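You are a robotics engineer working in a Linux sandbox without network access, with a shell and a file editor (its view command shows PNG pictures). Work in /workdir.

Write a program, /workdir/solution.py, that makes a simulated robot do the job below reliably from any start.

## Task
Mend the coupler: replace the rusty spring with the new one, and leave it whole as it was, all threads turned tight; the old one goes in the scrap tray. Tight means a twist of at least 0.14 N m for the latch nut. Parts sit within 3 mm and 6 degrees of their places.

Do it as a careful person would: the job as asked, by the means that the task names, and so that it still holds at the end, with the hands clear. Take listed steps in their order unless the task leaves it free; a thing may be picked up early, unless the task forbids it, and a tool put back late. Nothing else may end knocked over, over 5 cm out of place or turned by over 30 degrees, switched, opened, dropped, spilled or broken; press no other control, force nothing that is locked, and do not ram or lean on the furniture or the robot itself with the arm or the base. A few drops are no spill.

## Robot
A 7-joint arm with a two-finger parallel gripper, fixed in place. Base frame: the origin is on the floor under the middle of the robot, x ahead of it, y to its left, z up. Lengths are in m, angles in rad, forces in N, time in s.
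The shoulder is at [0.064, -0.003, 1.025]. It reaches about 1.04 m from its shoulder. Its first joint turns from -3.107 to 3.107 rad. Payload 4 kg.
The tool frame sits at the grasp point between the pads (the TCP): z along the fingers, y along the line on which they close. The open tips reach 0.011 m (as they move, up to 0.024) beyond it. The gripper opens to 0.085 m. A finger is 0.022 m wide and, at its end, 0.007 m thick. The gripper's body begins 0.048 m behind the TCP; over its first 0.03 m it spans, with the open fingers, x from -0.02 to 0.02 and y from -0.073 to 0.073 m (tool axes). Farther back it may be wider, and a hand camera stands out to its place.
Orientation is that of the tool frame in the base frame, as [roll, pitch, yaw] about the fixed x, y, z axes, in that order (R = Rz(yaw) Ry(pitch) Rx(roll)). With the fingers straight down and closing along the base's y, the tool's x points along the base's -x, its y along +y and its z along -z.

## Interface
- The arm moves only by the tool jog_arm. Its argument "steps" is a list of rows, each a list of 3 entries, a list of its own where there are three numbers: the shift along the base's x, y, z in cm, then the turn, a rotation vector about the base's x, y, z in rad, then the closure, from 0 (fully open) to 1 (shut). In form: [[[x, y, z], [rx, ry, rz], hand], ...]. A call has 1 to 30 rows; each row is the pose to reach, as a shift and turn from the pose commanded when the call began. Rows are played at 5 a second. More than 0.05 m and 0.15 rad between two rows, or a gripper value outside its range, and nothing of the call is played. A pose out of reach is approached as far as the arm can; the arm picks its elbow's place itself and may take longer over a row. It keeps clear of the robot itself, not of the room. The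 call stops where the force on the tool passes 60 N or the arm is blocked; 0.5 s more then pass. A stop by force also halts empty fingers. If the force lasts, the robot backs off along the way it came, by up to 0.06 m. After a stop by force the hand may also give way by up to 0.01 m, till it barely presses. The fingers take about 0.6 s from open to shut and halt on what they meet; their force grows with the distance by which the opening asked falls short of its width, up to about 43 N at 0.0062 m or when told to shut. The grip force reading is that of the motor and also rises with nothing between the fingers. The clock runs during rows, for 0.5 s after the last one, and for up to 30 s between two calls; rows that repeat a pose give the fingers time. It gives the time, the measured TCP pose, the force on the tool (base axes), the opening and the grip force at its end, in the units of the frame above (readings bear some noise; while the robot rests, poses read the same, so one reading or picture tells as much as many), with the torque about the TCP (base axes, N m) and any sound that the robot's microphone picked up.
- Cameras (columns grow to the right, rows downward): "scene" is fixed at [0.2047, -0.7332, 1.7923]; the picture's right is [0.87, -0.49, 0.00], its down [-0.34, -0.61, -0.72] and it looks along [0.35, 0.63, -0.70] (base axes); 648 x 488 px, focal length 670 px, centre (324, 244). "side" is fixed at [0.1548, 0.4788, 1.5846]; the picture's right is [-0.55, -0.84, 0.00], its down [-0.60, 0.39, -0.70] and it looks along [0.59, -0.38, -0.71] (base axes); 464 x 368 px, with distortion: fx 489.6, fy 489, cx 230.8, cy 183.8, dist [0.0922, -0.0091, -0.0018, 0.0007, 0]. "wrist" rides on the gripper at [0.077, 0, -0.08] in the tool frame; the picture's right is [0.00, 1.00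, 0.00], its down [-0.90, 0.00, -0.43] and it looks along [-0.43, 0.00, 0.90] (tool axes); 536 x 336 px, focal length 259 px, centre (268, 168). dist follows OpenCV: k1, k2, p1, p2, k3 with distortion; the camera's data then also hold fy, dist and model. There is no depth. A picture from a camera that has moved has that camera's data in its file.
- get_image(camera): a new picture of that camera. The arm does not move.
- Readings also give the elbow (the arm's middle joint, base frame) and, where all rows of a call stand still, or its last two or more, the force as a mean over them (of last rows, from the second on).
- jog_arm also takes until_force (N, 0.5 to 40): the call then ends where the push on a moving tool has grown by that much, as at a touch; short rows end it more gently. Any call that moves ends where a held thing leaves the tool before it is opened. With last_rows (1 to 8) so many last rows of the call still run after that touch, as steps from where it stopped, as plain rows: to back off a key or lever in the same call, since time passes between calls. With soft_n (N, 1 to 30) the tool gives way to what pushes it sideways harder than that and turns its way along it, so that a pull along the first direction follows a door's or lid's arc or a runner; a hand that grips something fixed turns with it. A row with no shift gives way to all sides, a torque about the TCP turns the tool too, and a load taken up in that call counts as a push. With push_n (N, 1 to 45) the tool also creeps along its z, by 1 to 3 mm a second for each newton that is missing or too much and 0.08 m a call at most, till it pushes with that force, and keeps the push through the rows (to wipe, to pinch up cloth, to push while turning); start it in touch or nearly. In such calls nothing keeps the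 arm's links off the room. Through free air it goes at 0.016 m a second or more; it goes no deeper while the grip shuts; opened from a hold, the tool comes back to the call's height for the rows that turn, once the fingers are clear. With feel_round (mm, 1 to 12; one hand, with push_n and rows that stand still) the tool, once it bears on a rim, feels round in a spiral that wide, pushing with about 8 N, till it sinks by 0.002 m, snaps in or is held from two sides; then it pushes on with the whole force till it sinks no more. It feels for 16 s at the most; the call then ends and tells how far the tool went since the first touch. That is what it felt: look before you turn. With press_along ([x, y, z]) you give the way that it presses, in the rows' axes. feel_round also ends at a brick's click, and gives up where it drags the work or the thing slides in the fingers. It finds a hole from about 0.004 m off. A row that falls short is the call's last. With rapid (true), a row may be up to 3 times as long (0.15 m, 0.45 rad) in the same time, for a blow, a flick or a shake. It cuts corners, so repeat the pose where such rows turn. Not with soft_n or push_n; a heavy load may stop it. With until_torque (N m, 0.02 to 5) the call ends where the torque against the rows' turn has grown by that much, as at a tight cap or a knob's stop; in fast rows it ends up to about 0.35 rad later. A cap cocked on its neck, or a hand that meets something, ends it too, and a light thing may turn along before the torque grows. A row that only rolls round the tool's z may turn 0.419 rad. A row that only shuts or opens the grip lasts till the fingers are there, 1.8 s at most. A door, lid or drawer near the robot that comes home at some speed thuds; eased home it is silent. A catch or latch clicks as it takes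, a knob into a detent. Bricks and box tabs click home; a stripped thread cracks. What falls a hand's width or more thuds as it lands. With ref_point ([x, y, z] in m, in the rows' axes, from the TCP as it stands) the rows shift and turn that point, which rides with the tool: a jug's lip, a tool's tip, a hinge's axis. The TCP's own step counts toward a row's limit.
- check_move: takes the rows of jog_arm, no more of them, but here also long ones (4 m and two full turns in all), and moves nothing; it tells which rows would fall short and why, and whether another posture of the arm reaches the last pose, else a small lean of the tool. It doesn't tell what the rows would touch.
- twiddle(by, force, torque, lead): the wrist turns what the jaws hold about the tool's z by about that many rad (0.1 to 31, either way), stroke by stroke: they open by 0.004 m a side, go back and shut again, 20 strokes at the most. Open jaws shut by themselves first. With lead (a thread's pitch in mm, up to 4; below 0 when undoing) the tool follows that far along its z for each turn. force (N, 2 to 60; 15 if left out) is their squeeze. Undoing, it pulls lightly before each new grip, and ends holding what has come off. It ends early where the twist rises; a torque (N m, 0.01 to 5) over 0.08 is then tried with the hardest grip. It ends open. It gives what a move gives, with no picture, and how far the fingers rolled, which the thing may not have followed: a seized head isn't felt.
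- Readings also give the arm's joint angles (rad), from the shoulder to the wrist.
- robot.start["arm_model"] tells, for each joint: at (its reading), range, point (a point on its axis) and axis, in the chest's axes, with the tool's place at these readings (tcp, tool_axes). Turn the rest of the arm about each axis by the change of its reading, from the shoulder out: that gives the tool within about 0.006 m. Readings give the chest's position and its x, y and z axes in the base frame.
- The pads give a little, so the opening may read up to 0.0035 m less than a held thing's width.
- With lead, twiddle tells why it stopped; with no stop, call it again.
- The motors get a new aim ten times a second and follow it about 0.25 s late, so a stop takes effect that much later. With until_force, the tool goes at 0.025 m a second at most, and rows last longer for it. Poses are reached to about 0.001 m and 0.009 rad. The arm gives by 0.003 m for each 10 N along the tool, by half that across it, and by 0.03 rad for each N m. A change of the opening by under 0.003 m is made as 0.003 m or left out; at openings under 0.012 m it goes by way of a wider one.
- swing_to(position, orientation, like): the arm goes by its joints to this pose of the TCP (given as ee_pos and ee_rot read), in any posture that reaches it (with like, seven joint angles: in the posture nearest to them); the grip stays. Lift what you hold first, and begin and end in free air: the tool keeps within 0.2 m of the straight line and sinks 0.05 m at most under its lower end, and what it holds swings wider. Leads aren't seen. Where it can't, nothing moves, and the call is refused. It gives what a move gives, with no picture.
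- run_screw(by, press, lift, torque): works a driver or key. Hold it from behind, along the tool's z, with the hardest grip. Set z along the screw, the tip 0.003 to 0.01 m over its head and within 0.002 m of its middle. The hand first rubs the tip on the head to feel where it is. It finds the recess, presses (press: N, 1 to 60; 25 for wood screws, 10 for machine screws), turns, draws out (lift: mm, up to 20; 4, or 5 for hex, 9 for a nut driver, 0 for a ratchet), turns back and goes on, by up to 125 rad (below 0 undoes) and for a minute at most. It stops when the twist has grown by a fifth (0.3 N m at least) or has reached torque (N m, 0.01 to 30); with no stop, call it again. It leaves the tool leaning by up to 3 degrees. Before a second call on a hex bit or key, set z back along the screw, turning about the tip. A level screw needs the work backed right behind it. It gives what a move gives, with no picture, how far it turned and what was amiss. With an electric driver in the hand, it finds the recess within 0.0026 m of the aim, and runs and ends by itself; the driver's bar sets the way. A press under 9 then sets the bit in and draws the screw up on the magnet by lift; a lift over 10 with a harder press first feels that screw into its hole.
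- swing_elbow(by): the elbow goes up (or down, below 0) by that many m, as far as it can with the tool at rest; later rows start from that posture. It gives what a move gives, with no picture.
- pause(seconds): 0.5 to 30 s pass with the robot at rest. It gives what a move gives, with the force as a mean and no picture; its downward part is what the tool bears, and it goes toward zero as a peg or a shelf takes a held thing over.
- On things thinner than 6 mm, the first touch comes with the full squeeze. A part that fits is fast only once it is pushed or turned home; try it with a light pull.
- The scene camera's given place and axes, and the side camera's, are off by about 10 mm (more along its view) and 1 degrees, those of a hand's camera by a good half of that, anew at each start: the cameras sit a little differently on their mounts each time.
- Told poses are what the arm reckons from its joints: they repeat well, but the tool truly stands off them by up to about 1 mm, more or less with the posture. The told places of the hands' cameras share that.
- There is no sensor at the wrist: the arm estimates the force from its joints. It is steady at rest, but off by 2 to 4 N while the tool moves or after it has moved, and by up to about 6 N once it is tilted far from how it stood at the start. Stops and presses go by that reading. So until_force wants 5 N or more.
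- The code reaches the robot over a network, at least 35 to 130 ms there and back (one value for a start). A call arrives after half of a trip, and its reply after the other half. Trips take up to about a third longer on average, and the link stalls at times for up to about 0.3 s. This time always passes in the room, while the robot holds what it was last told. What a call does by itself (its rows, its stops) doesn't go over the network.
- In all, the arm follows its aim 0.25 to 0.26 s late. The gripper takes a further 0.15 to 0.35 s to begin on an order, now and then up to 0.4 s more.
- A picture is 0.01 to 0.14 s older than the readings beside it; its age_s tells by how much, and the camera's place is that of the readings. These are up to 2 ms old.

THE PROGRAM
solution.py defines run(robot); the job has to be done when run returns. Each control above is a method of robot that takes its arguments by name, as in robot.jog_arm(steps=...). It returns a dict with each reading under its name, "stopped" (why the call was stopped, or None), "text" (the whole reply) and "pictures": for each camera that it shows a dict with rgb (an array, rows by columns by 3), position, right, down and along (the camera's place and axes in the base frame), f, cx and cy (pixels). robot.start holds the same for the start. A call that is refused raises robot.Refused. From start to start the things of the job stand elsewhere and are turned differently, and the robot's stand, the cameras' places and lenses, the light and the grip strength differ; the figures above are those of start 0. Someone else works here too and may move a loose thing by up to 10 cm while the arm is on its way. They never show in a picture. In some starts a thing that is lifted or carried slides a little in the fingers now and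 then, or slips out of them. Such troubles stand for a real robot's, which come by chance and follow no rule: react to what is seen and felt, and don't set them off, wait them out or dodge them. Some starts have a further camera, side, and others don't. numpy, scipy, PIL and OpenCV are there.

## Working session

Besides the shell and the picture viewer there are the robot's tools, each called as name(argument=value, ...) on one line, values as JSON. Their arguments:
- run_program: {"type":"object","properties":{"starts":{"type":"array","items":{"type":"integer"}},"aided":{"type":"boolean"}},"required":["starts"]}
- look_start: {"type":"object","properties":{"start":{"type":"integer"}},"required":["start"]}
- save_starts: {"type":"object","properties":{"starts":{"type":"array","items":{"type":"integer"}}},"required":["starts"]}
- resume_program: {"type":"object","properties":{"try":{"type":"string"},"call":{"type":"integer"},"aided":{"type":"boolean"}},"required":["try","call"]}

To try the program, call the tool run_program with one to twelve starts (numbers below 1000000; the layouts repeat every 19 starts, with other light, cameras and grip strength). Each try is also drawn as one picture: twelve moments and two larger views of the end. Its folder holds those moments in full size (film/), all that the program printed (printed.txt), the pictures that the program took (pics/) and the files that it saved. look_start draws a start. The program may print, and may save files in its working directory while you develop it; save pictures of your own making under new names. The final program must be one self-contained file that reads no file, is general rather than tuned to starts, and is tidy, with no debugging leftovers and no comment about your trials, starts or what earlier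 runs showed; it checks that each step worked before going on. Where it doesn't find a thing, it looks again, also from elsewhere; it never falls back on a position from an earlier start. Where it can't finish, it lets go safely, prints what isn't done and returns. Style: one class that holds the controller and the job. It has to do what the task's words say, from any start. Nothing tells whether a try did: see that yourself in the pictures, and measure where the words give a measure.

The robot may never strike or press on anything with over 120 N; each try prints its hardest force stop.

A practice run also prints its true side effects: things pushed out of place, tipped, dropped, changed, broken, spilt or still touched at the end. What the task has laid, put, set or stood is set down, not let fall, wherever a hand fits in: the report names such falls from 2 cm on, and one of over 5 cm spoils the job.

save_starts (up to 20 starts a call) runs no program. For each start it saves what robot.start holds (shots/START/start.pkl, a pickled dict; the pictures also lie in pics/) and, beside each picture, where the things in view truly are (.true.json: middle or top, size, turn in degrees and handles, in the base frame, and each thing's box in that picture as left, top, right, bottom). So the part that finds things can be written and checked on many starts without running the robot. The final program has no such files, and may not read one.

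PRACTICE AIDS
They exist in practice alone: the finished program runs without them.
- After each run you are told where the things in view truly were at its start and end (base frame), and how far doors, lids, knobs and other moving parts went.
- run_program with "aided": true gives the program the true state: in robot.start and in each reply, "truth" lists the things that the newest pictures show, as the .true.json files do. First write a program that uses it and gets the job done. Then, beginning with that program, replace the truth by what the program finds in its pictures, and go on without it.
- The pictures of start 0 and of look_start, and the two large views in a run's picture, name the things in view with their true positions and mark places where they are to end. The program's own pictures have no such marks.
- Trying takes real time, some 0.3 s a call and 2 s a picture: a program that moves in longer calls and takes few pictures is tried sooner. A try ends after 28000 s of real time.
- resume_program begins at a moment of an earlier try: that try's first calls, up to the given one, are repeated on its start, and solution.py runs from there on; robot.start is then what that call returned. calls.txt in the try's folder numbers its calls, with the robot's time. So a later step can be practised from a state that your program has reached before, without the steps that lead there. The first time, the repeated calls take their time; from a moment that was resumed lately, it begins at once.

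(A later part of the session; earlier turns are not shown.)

View /workdir/v/a.png

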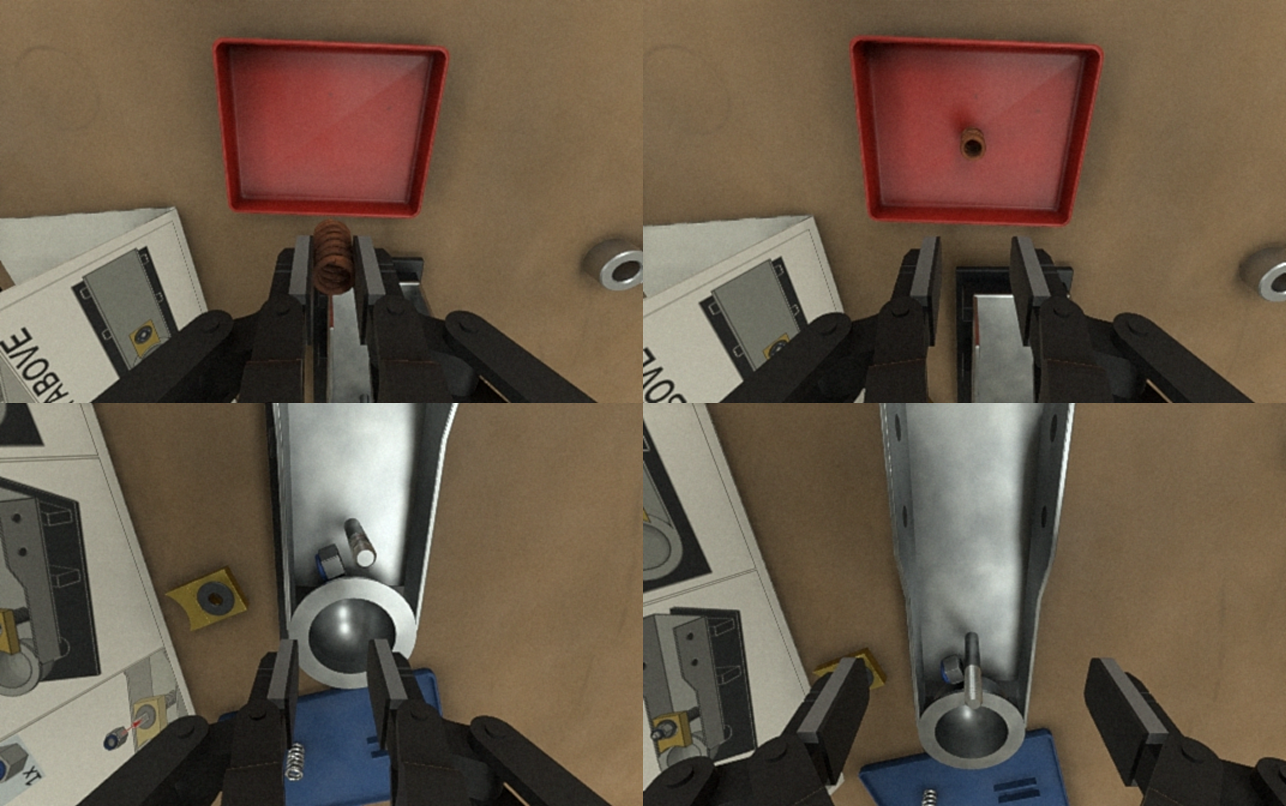

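```bash
cd /workdir && wc -l src/*.py dev/*.py && cat src/a_head.py
```

```text
   334 src/a_head.py
   488 src/b_vision.py
   887 src/c_job.py
    84 dev/base.py
    17 dev/cs.py
    48 dev/cyc.py
    20 dev/drops.py
    23 dev/e1.py
    30 dev/e2.py
    24 dev/e3.py
    24 dev/e4.py
    23 dev/e5.py
    55 dev/e6.py
     8 dev/ed.py
    14 dev/ev.py
    19 dev/inj.py
     1 dev/layouts.py
    22 dev/lib.py
    86 dev/mock.py
    18 dev/mont.py
     2 dev/plan.py
    13 dev/slides.py
    23 dev/t1.py
    12 dev/t10.py
     7 dev/t11.py
    27 dev/t12.py
    12 dev/t13.py
    10 dev/t14.py
    17 dev/t15.py
    35 dev/t16.py
     6 dev/t17.py
     7 dev/t18.py
    31 dev/t19.py
    32 dev/t2.py
    13 dev/t20.py
    12 dev/t21.py
    11 dev/t22.py
    12 dev/t23.py
    11 dev/t24.py
     9 dev/t25.py
    15 dev/t26.py
     8 dev/t27.py
    18 dev/t28.py
    10 dev/t29.py
    30 dev/t3.py
    15 dev/t30.py
    15 dev/t31.py
    11 dev/t32.py
    10 dev/t33.py
    24 dev/t34.py
    16 dev/t4.py
    31 dev/t5.py
     8 dev/t6.py
    13 dev/t7.py
    22 dev/t8.py
     3 dev/t9.py
    98 dev/wrap.py
    15 dev/x1.py
    19 dev/x2.py
    60 dev/x3.py
     5 dev/x4.py
  2973 total
"""Mend the ball coupler: swap its rusty latch spring for the new one.

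On the coupler's stud sit, from the bottom up: spring, clamp, washer, nut. The stud's frame has its
origin on top of the stud and its x toward the coupler's tail. A part's frame has its origin in the
middle of its hole, on its underside.
"""
import contextlib
import functools
import itertools
import math
from types import SimpleNamespace

import cv2
import numpy as np
from scipy.ndimage import distance_transform_edt, map_coordinates
from scipy.optimize import least_squares
from scipy.spatial.transform import Rotation

MM = 0.001
UP = np.array([0.0, 0.0, 1.0])

# The arm: its shoulder, the hand's length from the wrist to the TCP, and how far the wrist may go.
SHOULDER = np.array([0.06, 0.0, 1.025])
HAND_LENGTH = 0.3095
WRIST_REACH = 0.72
FULL_OPENING = 85 * MM
FINGER_WIDTH = 22 * MM
# How far the hand may tilt about its closing line near the bench, with its camera down and up.
LEAST_TILT, MOST_TILT = -0.62, 1.0
# How far a part may slide in the fingers without being lost.
SLIDE = 10 * MM
# Fingers that shut farther than this hold no part.
LEAST_WIDTH = 11 * MM

# The bench's height is a first guess that a touch on the stud corrects.
BENCH_Z = 0.740
BENCH_COLOUR = np.array([137.5, 110.0, 82.0])
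STUD_TOP = 117 * MM
TRAY_FLOOR, TRAY_RIM = 4 * MM, 22 * MM
# A nut that is not yet screwed on rests this far below the stud's top.
THREAD_START = -9 * MM
PITCH_MM = 1.5
TIGHT_TORQUE = 0.3

# Each part's size, where its underside sits below the stud's top, how far above its underside the fingertips grip it,
# how wide they open for that, and the score at which a picture is taken to show it.
PARTS = {
    "old spring": SimpleNamespace(width=17.6 * MM, height=34 * MM, seat=-67 * MM, grip=18 * MM, opening=30 * MM, score=0.35),
    "new spring": SimpleNamespace(width=17.6 * MM, height=34 * MM, seat=-67 * MM, grip=18 * MM, opening=32 * MM, score=0.62),
    "clamp": SimpleNamespace(width=38 * MM, height=12 * MM, seat=-33 * MM, grip=1 * MM, opening=50 * MM, score=0.45),
    "washer": SimpleNamespace(width=30 * MM, height=3 * MM, seat=-21 * MM, grip=0.8 * MM, opening=35 * MM, score=0.6),
    "nut": SimpleNamespace(width=19 * MM, height=14 * MM, seat=-18 * MM, grip=1 * MM, opening=32 * MM, score=0.5),
}

# The middle and the half sides of the box round the clamp.
CLAMP_MIDDLE, CLAMP_HALF = np.array([-9.5, 0, 6]) * MM, np.array([27.5, 19, 6]) * MM

# The coupler as boxes (lower and upper corner, mm, in the stud's frame): base plate, cup, channel floor, walls, stud.
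COUPLER = np.array([[[-111, -55, -117], [146, 55, -106]], [[-96, -37, -106], [-21, 37, -35]], [[-21, -38, -106], [150, 38, -67]],
                    [[-58, -38, -67], [45, -33, -35]], [[-58, 33, -67], [45, 38, -35]],
                    [[45, -38, -67], [150, -33, -13]], [[45, 33, -67], [150, 38, -13]], [[-5, -5, -67], [5, 5, 0]]]) * MM
# Where a part can come to rest on the coupler (mm): from x, to x, half width, level. These are the cup, the channel and the base plate.
LEDGES = np.array([[-80, -36, 22, -58], [-21, 150, 33, -67], [-111, 146, 55, -106]]) * MM


# ---------------------------------------------------------------- geometry
def wrap(angle, period=2 * math.pi):
    return (angle + period / 2) % period - period / 2


def heading(angle):
    return np.array([math.cos(angle), math.sin(angle), 0.0])


def bearing(point):
    """The direction of a point as seen from the shoulder."""
    return math.atan2(point[1] - SHOULDER[1], point[0] - SHOULDER[0])


def apart(one, other):
    """Level distance between points."""
    return np.linalg.norm((np.asarray(one) - other)[..., :2], axis=-1)


def at(point, z):
    return np.array([point[0], point[1], z])


def turn(vector):
    return Rotation.from_rotvec(vector).as_matrix()


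def turn_between(start, end):
    return Rotation.from_matrix(end[:3, :3] @ start[:3, :3].T).as_rotvec()


def swing(start, end):
    """The shortest rotation vector from one unit vector to another."""
    axis = np.cross(start, end)
    size = np.linalg.norm(axis)
    return axis / size * math.atan2(size, start @ end) if size > 1e-9 else np.zeros(3)


def frame(position, axes=None):
    pose = np.eye(4)
    pose[:3, 3] = position
    if axes is not None:
        pose[:3, :3] = axes
    return pose


def upright(position, yaw=0.0):
    return frame(position, turn(UP * yaw))


def shifted(pose, shift):
    return frame(shift) @ pose


def raised(pose, z):
    return frame(at(pose[:3, 3], z), pose[:3, :3])


def nudge(pose, step):
    """The pose after a shift and a turn (six numbers) in its own axes."""
    return pose @ frame(step[:3], turn(step[3:]))


def carry(pose, points):
    return np.asarray(points) @ pose[:3, :3].T + pose[:3, 3]


def yaw_of(pose):
    return math.atan2(pose[1, 0], pose[0, 0])


def box_corners(xs, ys, zs):
    return np.array([[x, y, z] for x in xs for y in ys for z in zs])


def circle(radius, z, count=24):
    angles = np.arange(count) * 2 * math.pi / count
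    return np.stack([radius * np.cos(angles), radius * np.sin(angles), np.full(count, z)], 1)


def cylinder(radius, low, high):
    return np.vstack([circle(radius, low), circle(radius, high)])


# ---------------------------------------------------------------- the hand
def tool_pose(position, azimuth, lean=(0.0, 0.0, 0.0)):
    """Fingers down with the camera toward `azimuth`, then leant by a rotation vector."""
    c, s = math.cos(azimuth), math.sin(azimuth)
    return frame(position, turn(lean) @ np.array([[c, s, 0.0], [s, -c, 0.0], [0.0, 0.0, -1.0]]))


def tilted(tool, tilt):
    """The tool pose turned about its closing line, so that the camera goes up."""
    return nudge(tool, [0, 0, 0, 0, tilt, 0])


def drawn_back(tool, z):
    """The tool pose moved, as steeply as can be square to its closing line, till the TCP is at this height."""
    way = UP - tool[:3, 1] * tool[2, 1]
    return shifted(tool, way * (z - tool[2, 3]) / way[2])


def tilt_of(tool):
    return math.asin(tool[2, 0])


def azimuth_and_lean(tool):
    lean = swing(-UP, tool[:3, 2])
    return yaw_of(turn(-lean) @ tool[:3, :3]), lean


def outward_lean(position, angle):
    return np.cross(-UP, heading(bearing(position))) * angle


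def wrist_of(tool):
    return tool[:3, 3] - HAND_LENGTH * tool[:3, 2]


def reachable(tool, shifts=0.0):
    return np.linalg.norm(wrist_of(tool) + shifts - SHOULDER, axis=-1) <= WRIST_REACH


def within_reach(tool):
    """The same tool pose, leant outward about the TCP as far as the arm needs."""
    for angle in np.arange(0, 1.0, 0.01):
        leant = frame(tool[:3, 3], turn(outward_lean(tool[:3, 3], angle)) @ tool[:3, :3])
        if reachable(leant):
            break
    return leant


def tip_reach(opening):
    """How far the fingertips stand beyond the TCP."""
    return MM * float(np.interp(opening / MM, [0, 15, 25, 35, 45, 60, 85], [24.5, 24.6, 24.3, 23.4, 22.2, 19.2, 11.3]))


def finger_solids(tool, opening):
    """Boxes that enclose the fingers as the hand camera sees them."""
    half, tip = opening / 2, tip_reach(opening)
    boxes = []
    for side in (-1, 1):
        boxes.append(box_corners((-13 * MM, 13 * MM), (side * (half - MM), side * (half + 9 * MM)), (tip - 40 * MM, tip + 2 * MM)))
        boxes.append(box_corners((-15 * MM, 15 * MM), (side * half, side * (half + 18 * MM)), (tip - 50 * MM, tip - 9 * MM)))
        boxes.append(box_corners((-21 * MM, 21 * MM), (side * (half - 4 * MM), side * (half + 45 * MM)), (-70 * MM, tip - 39 * MM)))
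    return [carry(tool, box) for box in boxes]


@functools.cache
def hand_points(opening):
    """Points on the fingers and their way as they shut, the gripper's body, the camera and the wrist, in the tool frame."""
    half, tip = opening / 2 / MM, tip_reach(opening) / MM
    sections = np.array([(-78, 30, 64 + 0.22 * half), (-63, 20, 58 + 0.37 * half), (-48, 20, 50 + 0.54 * half), (-33, 19, 41 + 0.7 * half),
                         (tip - 42, 15, half + 22), (tip - 26, 13, half + 16), (tip - 12, 12, half + 14), (tip, 11, half + 7)])
    points = [box_corners((60, 88), np.linspace(-45, 45, 5), (-72,)), box_corners((100, -68), (-45, 0, 45), (-97,))]
    points += [circle(50, z, 12) for z in (-105, -150, -200, -250, -310, -350)]
    for z in np.linspace(-78, tip, 18):
        x, y = (np.interp(z, sections[:, 0], sections[:, k]) for k in (1, 2))
        ys = np.linspace(half - 5, y, 4 if z > -20 else 7)
        points.append(box_corners(np.linspace(-x, x, 5), [*ys, *-ys], (z,)))
    return np.vstack(points) * MM


# ---------------------------------------------------------------- the parts
def solid(part):
    """The corners of a part's convex hull."""
    size = PARTS[part]
    if part == "clamp":
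        return CLAMP_MIDDLE + CLAMP_HALF * box_corners(*[(-1, 1)] * 3)
    if part == "nut":
        return np.vstack([circle(10.97 * MM, 0, 6), circle(10.97 * MM, 10.8 * MM, 6), circle(8 * MM, size.height)])
    return cylinder(size.width / 2, 0, size.height)


def middle(part, pose):
    return carry(pose, UP * PARTS[part].height / 2)


def lowest(part, pose):
    return carry(pose, solid(part))[:, 2].min()


def highest(part, pose):
    return carry(pose, solid(part))[:, 2].max()


def resting_poses(part, place):
    """The ways in which a part can rest on a level surface, with its middle over this place."""
    ways = [(0.0, 0.0)]
    if "spring" in part:
        ways += [(math.pi / 2, yaw) for yaw in np.arange(18) * math.pi / 18]
    if part == "nut":
        ways = [(pitch, yaw) for pitch in (0.0, math.pi) for yaw in np.arange(4) * math.pi / 12]
        ways += [(math.pi / 2, yaw) for yaw in np.arange(24) * math.pi / 12]
    poses = [frame(np.zeros(3), Rotation.from_euler("zyz", [math.pi / 2, pitch, yaw]).as_matrix()) for pitch, yaw in ways]
    return [shifted(pose, place - at(middle(part, pose), lowest(part, pose))) for pose in poses]


def opening_for(part, pose, tool):
    """The opening at which the fingers just pass a resting part."""
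    if part == "washer":
        return PARTS[part].opening
    across = carry(np.linalg.inv(tool) @ pose, solid(part))[:, 1]
    return min(round(2 * np.abs(across).max() + 11 * MM, 3), FULL_OPENING)


def standing(pose):
    return abs(pose[2, 2]) > 0.9


def right_way_up(part, pose):
    return pose[2, 2] > 0.9 or (standing(pose) and part != "nut")


def grip_pose(part, pose, azimuth, tilt=0.0, side=0.0):
    """The tool pose that grips a resting part, which then sits `side` along the tool's x."""
    rise = middle(part, pose)[2] - lowest(part, pose) - (PARTS[part].grip if standing(pose) else 1 * MM)
    depth = (rise - (FINGER_WIDTH / 2 + side * np.sign(tilt)) * abs(math.sin(tilt))) / math.cos(tilt)
    return tilted(tool_pose(middle(part, pose), azimuth), tilt) @ frame([-side, 0, depth - tip_reach(PARTS[part].width)])


def box_grips(pose):
    """Grips more or less square to any two faces of the clamp, however it lies."""
    box = pose @ frame(CLAMP_MIDDLE)
    for across in [*box[:3, :3].T, *-box[:3, :3].T]:
        level = tool_pose(box[:3, 3], math.atan2(across[0], -across[1]))
        square = frame(box[:3, 3], turn(swing(level[:3, 1], across)) @ level[:3, :3])
        for roll, tilt, twist in itertools.product((0.0, 0.3, -0.3), (0.0, 0.3, -0.3, 0.6), (0.0, 0.35, -0.35, 0.7, -0.7)):
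            middled = nudge(square, [0, 0, 0, roll, tilt, twist])
            if abs(middled[2, 1]) > 0.6 or (roll and twist):
                continue
            opening = opening_for("clamp", pose, middled)
            tips = box_corners((-FINGER_WIDTH / 2, FINGER_WIDTH / 2), (-opening / 2, opening / 2), (0,))
            for side, depth in itertools.product((0, 8, -8, 16, -16), (5, 1, -5, -12)):
                ends = middled @ frame([side * MM, 0, depth * MM])
                pinched = carry(np.linalg.inv(box) @ ends, -3 * MM * UP)
                if np.all(np.abs(pinched) < CLAMP_HALF) and carry(ends, tips)[:, 2].min() > lowest("clamp", pose) + 0.5 * MM:
                    yield ends @ frame(-UP * tip_reach(opening - 11 * MM))


def placing_pose(part, hold, place, azimuth, tilt):
    """The tool pose at which a held part, or else a fingertip, meets the surface at `place`."""
    tool = tilted(tool_pose(np.zeros(3), azimuth), tilt)
    tips = carry(tool, box_corners((-FINGER_WIDTH / 2, FINGER_WIDTH / 2), (0,), (tip_reach(PARTS[part].width),)))
    return shifted(tool, place - at(middle(part, tool @ hold), min(lowest(part, tool @ hold), tips[:, 2].min())))


def righting_tilt(part, hold, tilt):
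    """The tilt that lays the clamp lowest, or gives another part, gripped at `tilt`, a quarter turn toward upright if it can."""
    if part == "clamp":
        return min(np.arange(-12, 21) / 20, key=lambda angle: carry(placing_pose(part, hold, 0 * UP, 0.0, angle) @ hold, CLAMP_MIDDLE)[2] + 2 * MM * abs(angle))
    turned = float(np.clip(tilt - math.copysign(math.pi / 2, tilt), LEAST_TILT, MOST_TILT))
    before, after = ((tilted(tool_pose(np.zeros(3), 0.0), angle) @ hold)[2, 2] for angle in (tilt, turned))
    gain = after - before if part == "nut" else abs(after) - abs(before)
    return turned if abs(turned - tilt) > 1.39 and gain > 0.5 else tilt


def turning_grips(part, pose, azimuths):
    """The grips, with the camera toward one of these azimuths, from which a fallen part can be turned toward upright."""
    grips = [grip_pose(part, pose, azimuth, tilt, -math.copysign(3 * MM, tilt)) for azimuth in azimuths for tilt in (-0.57, -0.42, 0.8, 0.95)]
    return [tool for tool in grips if righting_tilt(part, np.linalg.inv(tool) @ pose, tilt_of(tool)) != tilt_of(tool)]


def next_grips(part, pose, azimuth):
    """The grips of which one will be needed for a part that is put down in this pose, with the camera toward `azimuth`."""
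    if part == "clamp":
        return [grip_pose(part, pose, yaw_of(pose))]
    return [] if right_way_up(part, pose) else turning_grips(part, pose, (azimuth, azimuth + math.pi))
```

```bash
cd /workdir && sed -n 1,420p src/c_job.py
```

```text
class CouplerRepair:
    """The arm's controller and the job.

    InterruptedError means that a step went amiss in a way that a fresh attempt at it can mend, as when
    a part leaves the fingers. LookupError means that a thing cannot be found or got at. Each step
    starts from what is known of the parts: `places` has the poses of those at rest, and `doubtful`
    where to look first for those that have to be looked for. A washer in neither rides on the clamp.
    """

    def __init__(self, robot):
        self.robot = robot
        self.troubles = (InterruptedError, LookupError, robot.Refused)
        self.note(robot.start)
        self.aim = self.tool
        self.opening = FULL_OPENING
        first = robot.start["pictures"].get("wrist") or self.picture("wrist")
        self.camera_in_tool = np.linalg.inv(self.tool) @ make_view(first, np.ones(3)).pose
        self.gains = None
        self.mount = np.zeros(6)
        self.bench_z = BENCH_Z
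        self.stud = None
        self.first_sight = None
        self.coupler_checked = False
        self.chart = None
        self.tray = None
        self.places = {}
        self.doubtful = {}
        self.misses = []
        self.sought_under_clamp = set()
        self.held = None
        self.hold = None
        self.tilt = 0.0

    # ------------------------------------------------------------ the job
    def run(self):
        steps = [("find the coupler", self.find_coupler),
                 ("take the nut off", self.remove_nut),
                 ("take the clamp and washer off", self.remove_clamp),
                 ("put the rusty spring in the scrap tray", self.scrap_old_spring),
                 ("fit the new spring, the clamp and the washer", self.assemble),
                 ("fit and tighten the nut", self.fasten_nut)]
        for done, (_, step) in enumerate(steps):
            try:
                self.persist(step)
            except self.troubles as trouble:
                self.let_go()
                print(f"Stopped because {trouble}. Not done: " + "; ".join(name for name, _ in steps[done:]) + ".")
                return
        print("The coupler is mended and the rusty spring is in the scrap tray.")

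    def persist(self, step, retries=8):
        for _ in range(retries):
            try:
                return step()
            except InterruptedError as trouble:
                print(f"Trying again, since {trouble}.")
                self.coupler_checked = False
                self.let_go()
        return step()

    def find_coupler(self):
        self.grip(FULL_OPENING)
        self.rise(self.bench_z + 0.36)
        for guess in self.coupler_guesses():
            wide = self.overview(guess, 0.05)
            found = filter(None, (find_stack(wide, at(place, self.seat_z("clamp")), 0.05) for place in coupler_candidates(wide, self.bench_z)[:2]))
            stack = next(found, None)
            if stack:
                break
        else:
            raise LookupError("the coupler was not found")
        near = self.overview(stack.pose[:3, 3], 0.16)
        self.measure_stud(stack.pose)
        for view in (wide, near):
            view.pose = nudge(view.told, self.mount)
            view.hidden = shade(view, finger_solids(view.tool, view.opening))
        self.chart_bench([wide, near])
        self.tray = find_tray(wide, self.bench_z) or find_tray(near, self.bench_z)
        self.places = {part: self.seated(part) for part in ("old spring", "clamp", "washer", "nut")}
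        sightings = sorted(self.sight(wide, "new spring") + self.sight(near, "new spring"), key=lambda item: -item[0])
        if sightings and sightings[0][0] > 0.8:
            self.places["new spring"] = sightings[0][1]
        else:
            self.doubtful["new spring"] = self.stud[:3, 3]

    def coupler_guesses(self):
        """Where the fixed cameras see the coupler, then places all round the arm."""
        for camera in self.robot.start["pictures"]:
            if camera != "wrist":
                picture = self.picture(camera)
                yield from coupler_candidates(make_view(picture, colour_gains(picture)), self.bench_z)[:1]
        for angle in (0.0, 0.7, 1.4, -0.7, -1.4):
            yield SHOULDER + 0.62 * heading(angle)

    def measure_stud(self, stack):
        """Calibrate the hand camera on the latch from two heights, then feel the top of the stud."""
        views, edges = [], []
        for height in (93 * MM, 28 * MM):
            self.move(within_reach(tool_pose(at(stack[:3, 3], self.bench_z + STUD_TOP + height), yaw_of(stack))), settle=True)
            views.append(self.look())
            found = find_stack(views[-1], at(stack[:3, 3], self.seat_z("clamp")), 0.05)
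            if not found:
                raise InterruptedError("the latch was not seen from close by")
            edges.append(found.edges)
            self.mount, stack, misfit = calibrate(views, edges, raised(found.pose, self.seat_z("clamp")), 3 * MM)
        if misfit > 1.0:
            raise InterruptedError("the views of the latch disagree")
        top = stack[:3, 3] - UP * PARTS["clamp"].seat + UP * tip_reach(0)
        self.move(tool_pose(top + UP * 12 * MM, yaw_of(stack)))
        self.grip(0)
        self.move(tool_pose(top + UP * 5 * MM, yaw_of(stack)))
        if not self.feel_down(16 * MM):
            raise InterruptedError("the stud was not felt where it was seen")
        self.bench_z = self.tool[2, 3] - tip_reach(0) - STUD_TOP
        self.move(tool_pose(top + UP * 12 * MM, yaw_of(stack)))
        self.mount, stack, _ = calibrate(views, edges, raised(stack, self.seat_z("clamp")), 0.2 * MM)
        self.stud = upright(at(stack[:3, 3], self.bench_z + STUD_TOP), yaw_of(stack))

    def remove_nut(self):
        """Undo the nut and put it aside. It is rested on its thread and gripped deeper for the way, unless the thread then catches it."""
        for regrip in (True, False):
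            self.trace()
            if not self.on_stud("nut"):
                return
            if "come off" not in self.turn_nut(math.pi / 6, 1.3 * MM, "come off", by=-31, lead=-PITCH_MM):
                raise LookupError("the nut did not come off")
            underside = self.tool[2, 3] - tip_reach(self.opening) - 1.5 * MM
            if regrip:
                underside = self.stud[2, 3] + THREAD_START
                self.feel_down(10 * MM)
                self.grip(PARTS["nut"].opening)
                self.move(raised(self.aim, self.seat_z("nut") + 2 * MM + tip_reach(PARTS["nut"].width)))
            self.take_hold("nut", upright(at(self.tool[:3, 3], underside), azimuth_and_lean(self.tool)[0]))
            if self.lift_off():
                return self.put_aside()
        raise InterruptedError("the nut caught on the stud")

    def remove_clamp(self):
        self.trace()
        if self.on_stud("clamp"):
            self.take_from_stud("clamp")
            self.put_aside()

    def scrap_old_spring(self):
        part = "old spring"
        with contextlib.suppress(LookupError):
            self.gather()
        try:
            self.take(part)
        except LookupError:
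            if not self.in_tray(part):
                raise
            return
        self.set_down(self.scrap_place())
        self.locate(part)
        if not self.in_tray(part):
            raise InterruptedError("the rusty spring is not in the scrap tray")

    def assemble(self, parts=("new spring", "clamp", "washer")):
        """Put on the stud those of these parts that do not yet sit right."""
        for part in parts:
            self.gather()
            if not self.fitted(part):
                self.remove_nut()
                self.fetch(part)
                self.put_on_stud()
                self.trace()
                if not self.fitted(part):
                    raise InterruptedError(f"the {part} does not sit right")

    def fasten_nut(self):
        self.assemble(("new spring", "clamp", "washer", "nut"))
        tight = "torque" in self.turn_nut(0.0, 3.5 * MM, "torque", by=31, lead=PITCH_MM, torque=TIGHT_TORQUE)
        self.doubt("clamp", "washer", "nut")
        self.trace()
        if not (tight and all(self.fitted(part) for part in ("clamp", "washer", "nut")) and self.places["nut"][2, 3] < self.seat_z("nut") + 4 * MM):
            self.remove_nut()
            raise InterruptedError("the latch did not come tight as it should")
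        self.move(within_reach(tool_pose(self.stud[:3, 3] + UP * 0.13, yaw_of(self.stud))))

    def turn_nut(self, twist, lift, until, **turning):
        """Turn the nut, stroke by stroke, till the reason for a stop holds the words `until`; returns the last reason."""
        self.grip(PARTS["nut"].opening)
        self.travel(shifted(grip_pose("nut", self.places["nut"], yaw_of(self.stud) + twist), UP * lift))
        z = self.places["nut"][2, 3]
        over_nut = self.aim[2, 3] - z
        self.doubt("nut")
        for _ in range(7):
            stop = self.note(self.robot.twiddle(force=25, **turning))
            self.aim, self.opening = self.tool, self.reading["gripper_width"]
            if until in stop:
                break
            if self.opening < PARTS["nut"].width + 3 * MM:
                raise InterruptedError("the nut was not between the fingers")
            # The hand is kept level with the nut, lest the fingertips drag the washer and the clamp round.
            z = np.clip(z - self.reading["fingers rolled"] * PITCH_MM * MM / (2 * math.pi), self.seat_z("nut"), self.stud[2, 3] + THREAD_START)
            self.move(raised(self.aim, z + over_nut))
        return stop

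    # ------------------------------------------------------------ where the parts are
    def seat_z(self, part):
        return self.bench_z + STUD_TOP + PARTS[part].seat

    def seated(self, part):
        return shifted(self.stud, UP * PARTS[part].seat)

    def on_stud(self, part):
        return part in self.places and apart(self.places[part][:3, 3], self.stud[:3, 3]) < 5 * MM

    def fitted(self, part):
        return self.on_stud(part) and (part != "clamp" or abs(wrap(yaw_of(self.places[part]) - yaw_of(self.stud))) < math.radians(4.5))

    def on_coupler(self, part, pose):
        x, y, _ = carry(np.linalg.inv(self.stud) @ pose, solid(part)).T
        start, end, half, _ = LEDGES[-1]
        return np.any((start < x) & (x < end) & (abs(y) < half))

    def astray(self, part):
        """Whether a part has fallen on the coupler or the clamp, or is the clamp and does not lie flat."""
        pose = self.places.get(part)
        if pose is None or self.on_stud(part):
            return False
        return self.on_coupler(part, pose) or lowest(part, pose) > self.bench_z + 10 * MM or (part == "clamp" and pose[2, 2] < 0.999)

    def in_tray(self, part):
        if not self.tray or part not in self.places:
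            return False
        return np.all(np.abs(carry(np.linalg.inv(self.tray.pose), middle(part, self.places[part]))[:2]) < self.tray.half)

    def doubt(self, *parts):
        for part in parts:
            if part in self.places:
                self.doubtful[part] = middle(part, self.places.pop(part))

    def trace(self):
        """Look for the parts whose place is in doubt: on the stud if they were near it, and then all round."""
        near = [part for part in PARTS if part in self.doubtful and apart(self.doubtful[part], self.stud[:3, 3]) < 40 * MM]
        if near or not self.coupler_checked:
            view = self.look_at_stud()
        for part in near:
            pose = find_on_stud(view, part, self.seated(part))
            if pose is not None and not (part == "new spring" and self.on_stud("old spring")):
                self.settle(part, pose)
        for part in PARTS:
            if part in self.doubtful:
                with contextlib.suppress(LookupError):
                    self.locate(part)

    def settle(self, part, pose):
        self.doubtful.pop(part, None)
        self.places[part] = pose

    def gather(self):
        """Bring the parts that are astray out to bare bench top. The clamp is moved where it may hide one or be in its way."""
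        for _ in range(8):
            self.trace()
            strays = sorted((part for part in PARTS if part in self.doubtful or self.astray(part)), key=lambda part: part != "clamp")
            if not strays:
                return
            try:
                self.take(strays[0])
            except LookupError:
                if strays[0] in {"clamp", *self.sought_under_clamp} or self.on_stud("nut"):
                    raise
                self.sought_under_clamp.add(strays[0])
                self.take("clamp")
            part = self.held
            self.put_aside()
            self.doubt(part)
        raise LookupError("the fallen parts could not be gathered")

    # ------------------------------------------------------------ handling parts
    def take(self, part):
        if self.on_stud(part):
            return self.take_from_stud(part)
        for _ in range(5):
            pose = self.locate(part)
            goal = self.plan_grip(part, pose)
            if goal is not None:
                self.grip(min(opening_for(part, pose, goal) + 10 * MM, FULL_OPENING))
                self.travel(self.over(part, pose, goal), direct=True)
                pose = self.look_closely(part, pose)
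                if pose is None:
                    continue
                goal = self.plan_grip(part, pose)
            if goal is not None:
                return self.pick(part, pose, goal)
            self.drag(part, pose)
        raise LookupError(f"the {part} could not be got at")

    def fetch(self, part):
        """Take a part so that it can go on the stud, first turning it over or bringing it nearer where need be."""
        for _ in range(8):
            self.take(part)
            if right_way_up(part, self.tool @ self.hold) and self.stud_pose() is not None:
                return
            self.put_aside()
        raise LookupError(f"the {part} could not be stood upright")

    def take_from_stud(self, part):
        pose = self.places[part]
        self.grip(PARTS[part].opening)
        self.pick(part, pose, grip_pose(part, pose, yaw_of(pose)))
        if part == "clamp" and self.on_stud("washer"):
            del self.places["washer"]
        if not self.lift_off():
            raise InterruptedError(f"the {part} caught on the stud")

    def lift_off(self):
        """Draw the held part up off the stud, or leave it there if it catches; tells whether it came off."""
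        part, start = self.held, self.aim
        if self.move(shifted(start, UP * (self.stud[2, 3] - lowest(part, start @ self.hold))), step=4 * MM, until_force=9):
            self.feel_down(self.tool[2, 3] - start[2, 3] + 2 * MM, 12)
            self.release()
            self.doubt(part)
            return False
        self.move(raised(self.aim, self.travel_z()), step=8 * MM)
        return True

    def over(self, part, pose, goal):
        """The pose from which the hand sets out for a grip: its fingertips are above the part, and above the stud if that is near."""
        crowded = self.on_stud(part) or (part == "clamp" and self.on_coupler(part, pose))
        return within_reach(drawn_back(goal, max(highest(part, pose), self.stud[2, 3] * crowded) + 38 * MM))

    def pick(self, part, pose, goal):
        """Come down round a part with the fingers open, and shut them."""
        self.opening = opening_for(part, pose, goal)
        self.travel(self.over(part, pose, goal), direct=not self.on_stud(part))
        if self.move(goal, step=5 * MM, until_force=6):
            self.move(goal, step=3 * MM, until_force=8)
        early = self.tool[2, 3] - goal[2, 3]
        if early > max(4 * MM, (highest(part, pose) - lowest(part, pose)) / 3):
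            self.miss(part, pose, f"the fingers met something on the way to the {part}")
        if part == "washer":
            return self.pinch_washer(pose)
        if early > 1.5 * MM:
            self.move(drawn_back(goal, self.tool[2, 3] + 0.5 * MM), settle=True)
        self.take_hold(part, pose)

    def take_hold(self, part, pose):
        """Shut the fingers on a part that rests at this pose."""
        opening = self.opening
        self.grip(0)
        if not LEAST_WIDTH < self.reading["gripper_width"] < opening_for(part, pose, self.tool) - 6 * MM:
            self.grip(opening)
            self.miss(part, pose, f"the fingers missed the {part}")
        self.keep(part, np.linalg.inv(self.tool) @ pose)

    def pinch_washer(self, pose):
        """Take the washer lightly, with the fingertips just clear of what it lies on. A hard grip would squeeze its thin rim out."""
        size = PARTS["washer"]
        self.feel_down(8 * MM, 6)
        self.move(shifted(self.aim, UP * 0.6 * MM), settle=True)
        opening = size.width - 0.9 * MM
        for _ in range(8):
            self.grip(size.opening)
            self.grip(opening)
            force = self.reading["finger_force"]
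            if 1.2 < force < 10:
                break
            opening += 0.3 * MM if force > 1.2 else -0.3 * MM
        else:
            self.grip(size.opening)
            self.miss("washer", pose, "the fingers missed the washer")
        hold = np.linalg.inv(self.tool) @ pose
        self.move(shifted(self.aim, UP * 30 * MM), step=8 * MM)
        seen = fit_flat(self.look(), "washer", self.tool @ hold)
        if seen is None:
            self.grip(size.opening)
            self.doubt("washer")
            raise InterruptedError("the washer did not come up with the fingers")
        self.keep("washer", np.linalg.inv(self.tool) @ seen)

    def keep(self, part, hold):
        """Note that a part is held, at this pose in the tool frame but midway between the fingers."""
        self.places.pop(part, None)
        self.doubtful.pop(part, None)
        self.held, self.hold = part, shifted(hold, [0, -middle(part, hold)[1], 0])
        self.tilt = tilt_of(self.tool)

    def miss(self, part, pose, reason):
        self.misses.append(middle(part, pose))
        self.doubt(part)
        raise InterruptedError(reason)

    def drag(self, part, pose):
        """Press the shut fingers on a part that they have no room to take, and draw it into the open."""
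        x, y, z = carry(np.linalg.inv(self.stud), middle(part, pose))
        shift = carry(self.stud, [0.09, 0, z] if z > -80 * MM else [x, math.copysign(0.095, y), z]) - middle(part, pose)
        top = at(middle(part, pose), highest(part, pose))
        offsets = [(0, 0), (7, 0), (-7, 0)] + [(0, 9), (0, -9), (7, 7), (7, -7), (-7, 7), (-7, -7)] * (part in ("washer", "clamp"))
        tools = [tilted(tool_pose(top, azimuth), tilt) @ frame([side * MM, across * MM, -tip_reach(0)])
                 for side, across in offsets for tilt in (0.0, 0.2, -0.2) for azimuth in yaw_of(self.stud) + np.arange(8) * math.pi / 4]
        gaps = [self.gap(tool, 0.0, shifts=np.linspace(0, shift, 5)).min() if reachable(tool) else -1.0 for tool in tools]
        if max(gaps) < 0 or np.linalg.norm(shift) < 8 * MM:
            raise LookupError(f"the hand has no room to take the {part}")
        tool = tools[np.argmax(np.minimum(gaps, 4 * MM))]
        self.rise()
        self.grip(0)
        self.travel(shifted(tool, UP * 8 * MM))
        if self.feel_down(14 * MM):
            self.move(shifted(self.aim, shift), step=6 * MM, push_n=8)
        self.places[part] = shifted(pose, shift)
        self.coupler_checked = False
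        self.rise()
        self.grip(PARTS[part].opening + 10 * MM)

    def grip_azimuths(self, part, pose):
        """Where the camera may point so that the fingers close on the part's flanks."""
        if part == "clamp":
            return [] if self.astray(part) else [yaw_of(pose)]
        if not standing(pose):
            azimuth = math.atan2(pose[1, 2], pose[0, 2])
            return [azimuth, azimuth + math.pi]
        return [bearing(pose[:3, 3]), *(yaw_of(self.stud) + np.arange(24) * math.pi / 12)]

    def plan_grip(self, part, pose):
        """A grip with room for the hand: one that turns a fallen part, or else one on its flanks, or else any that gets it out."""
```

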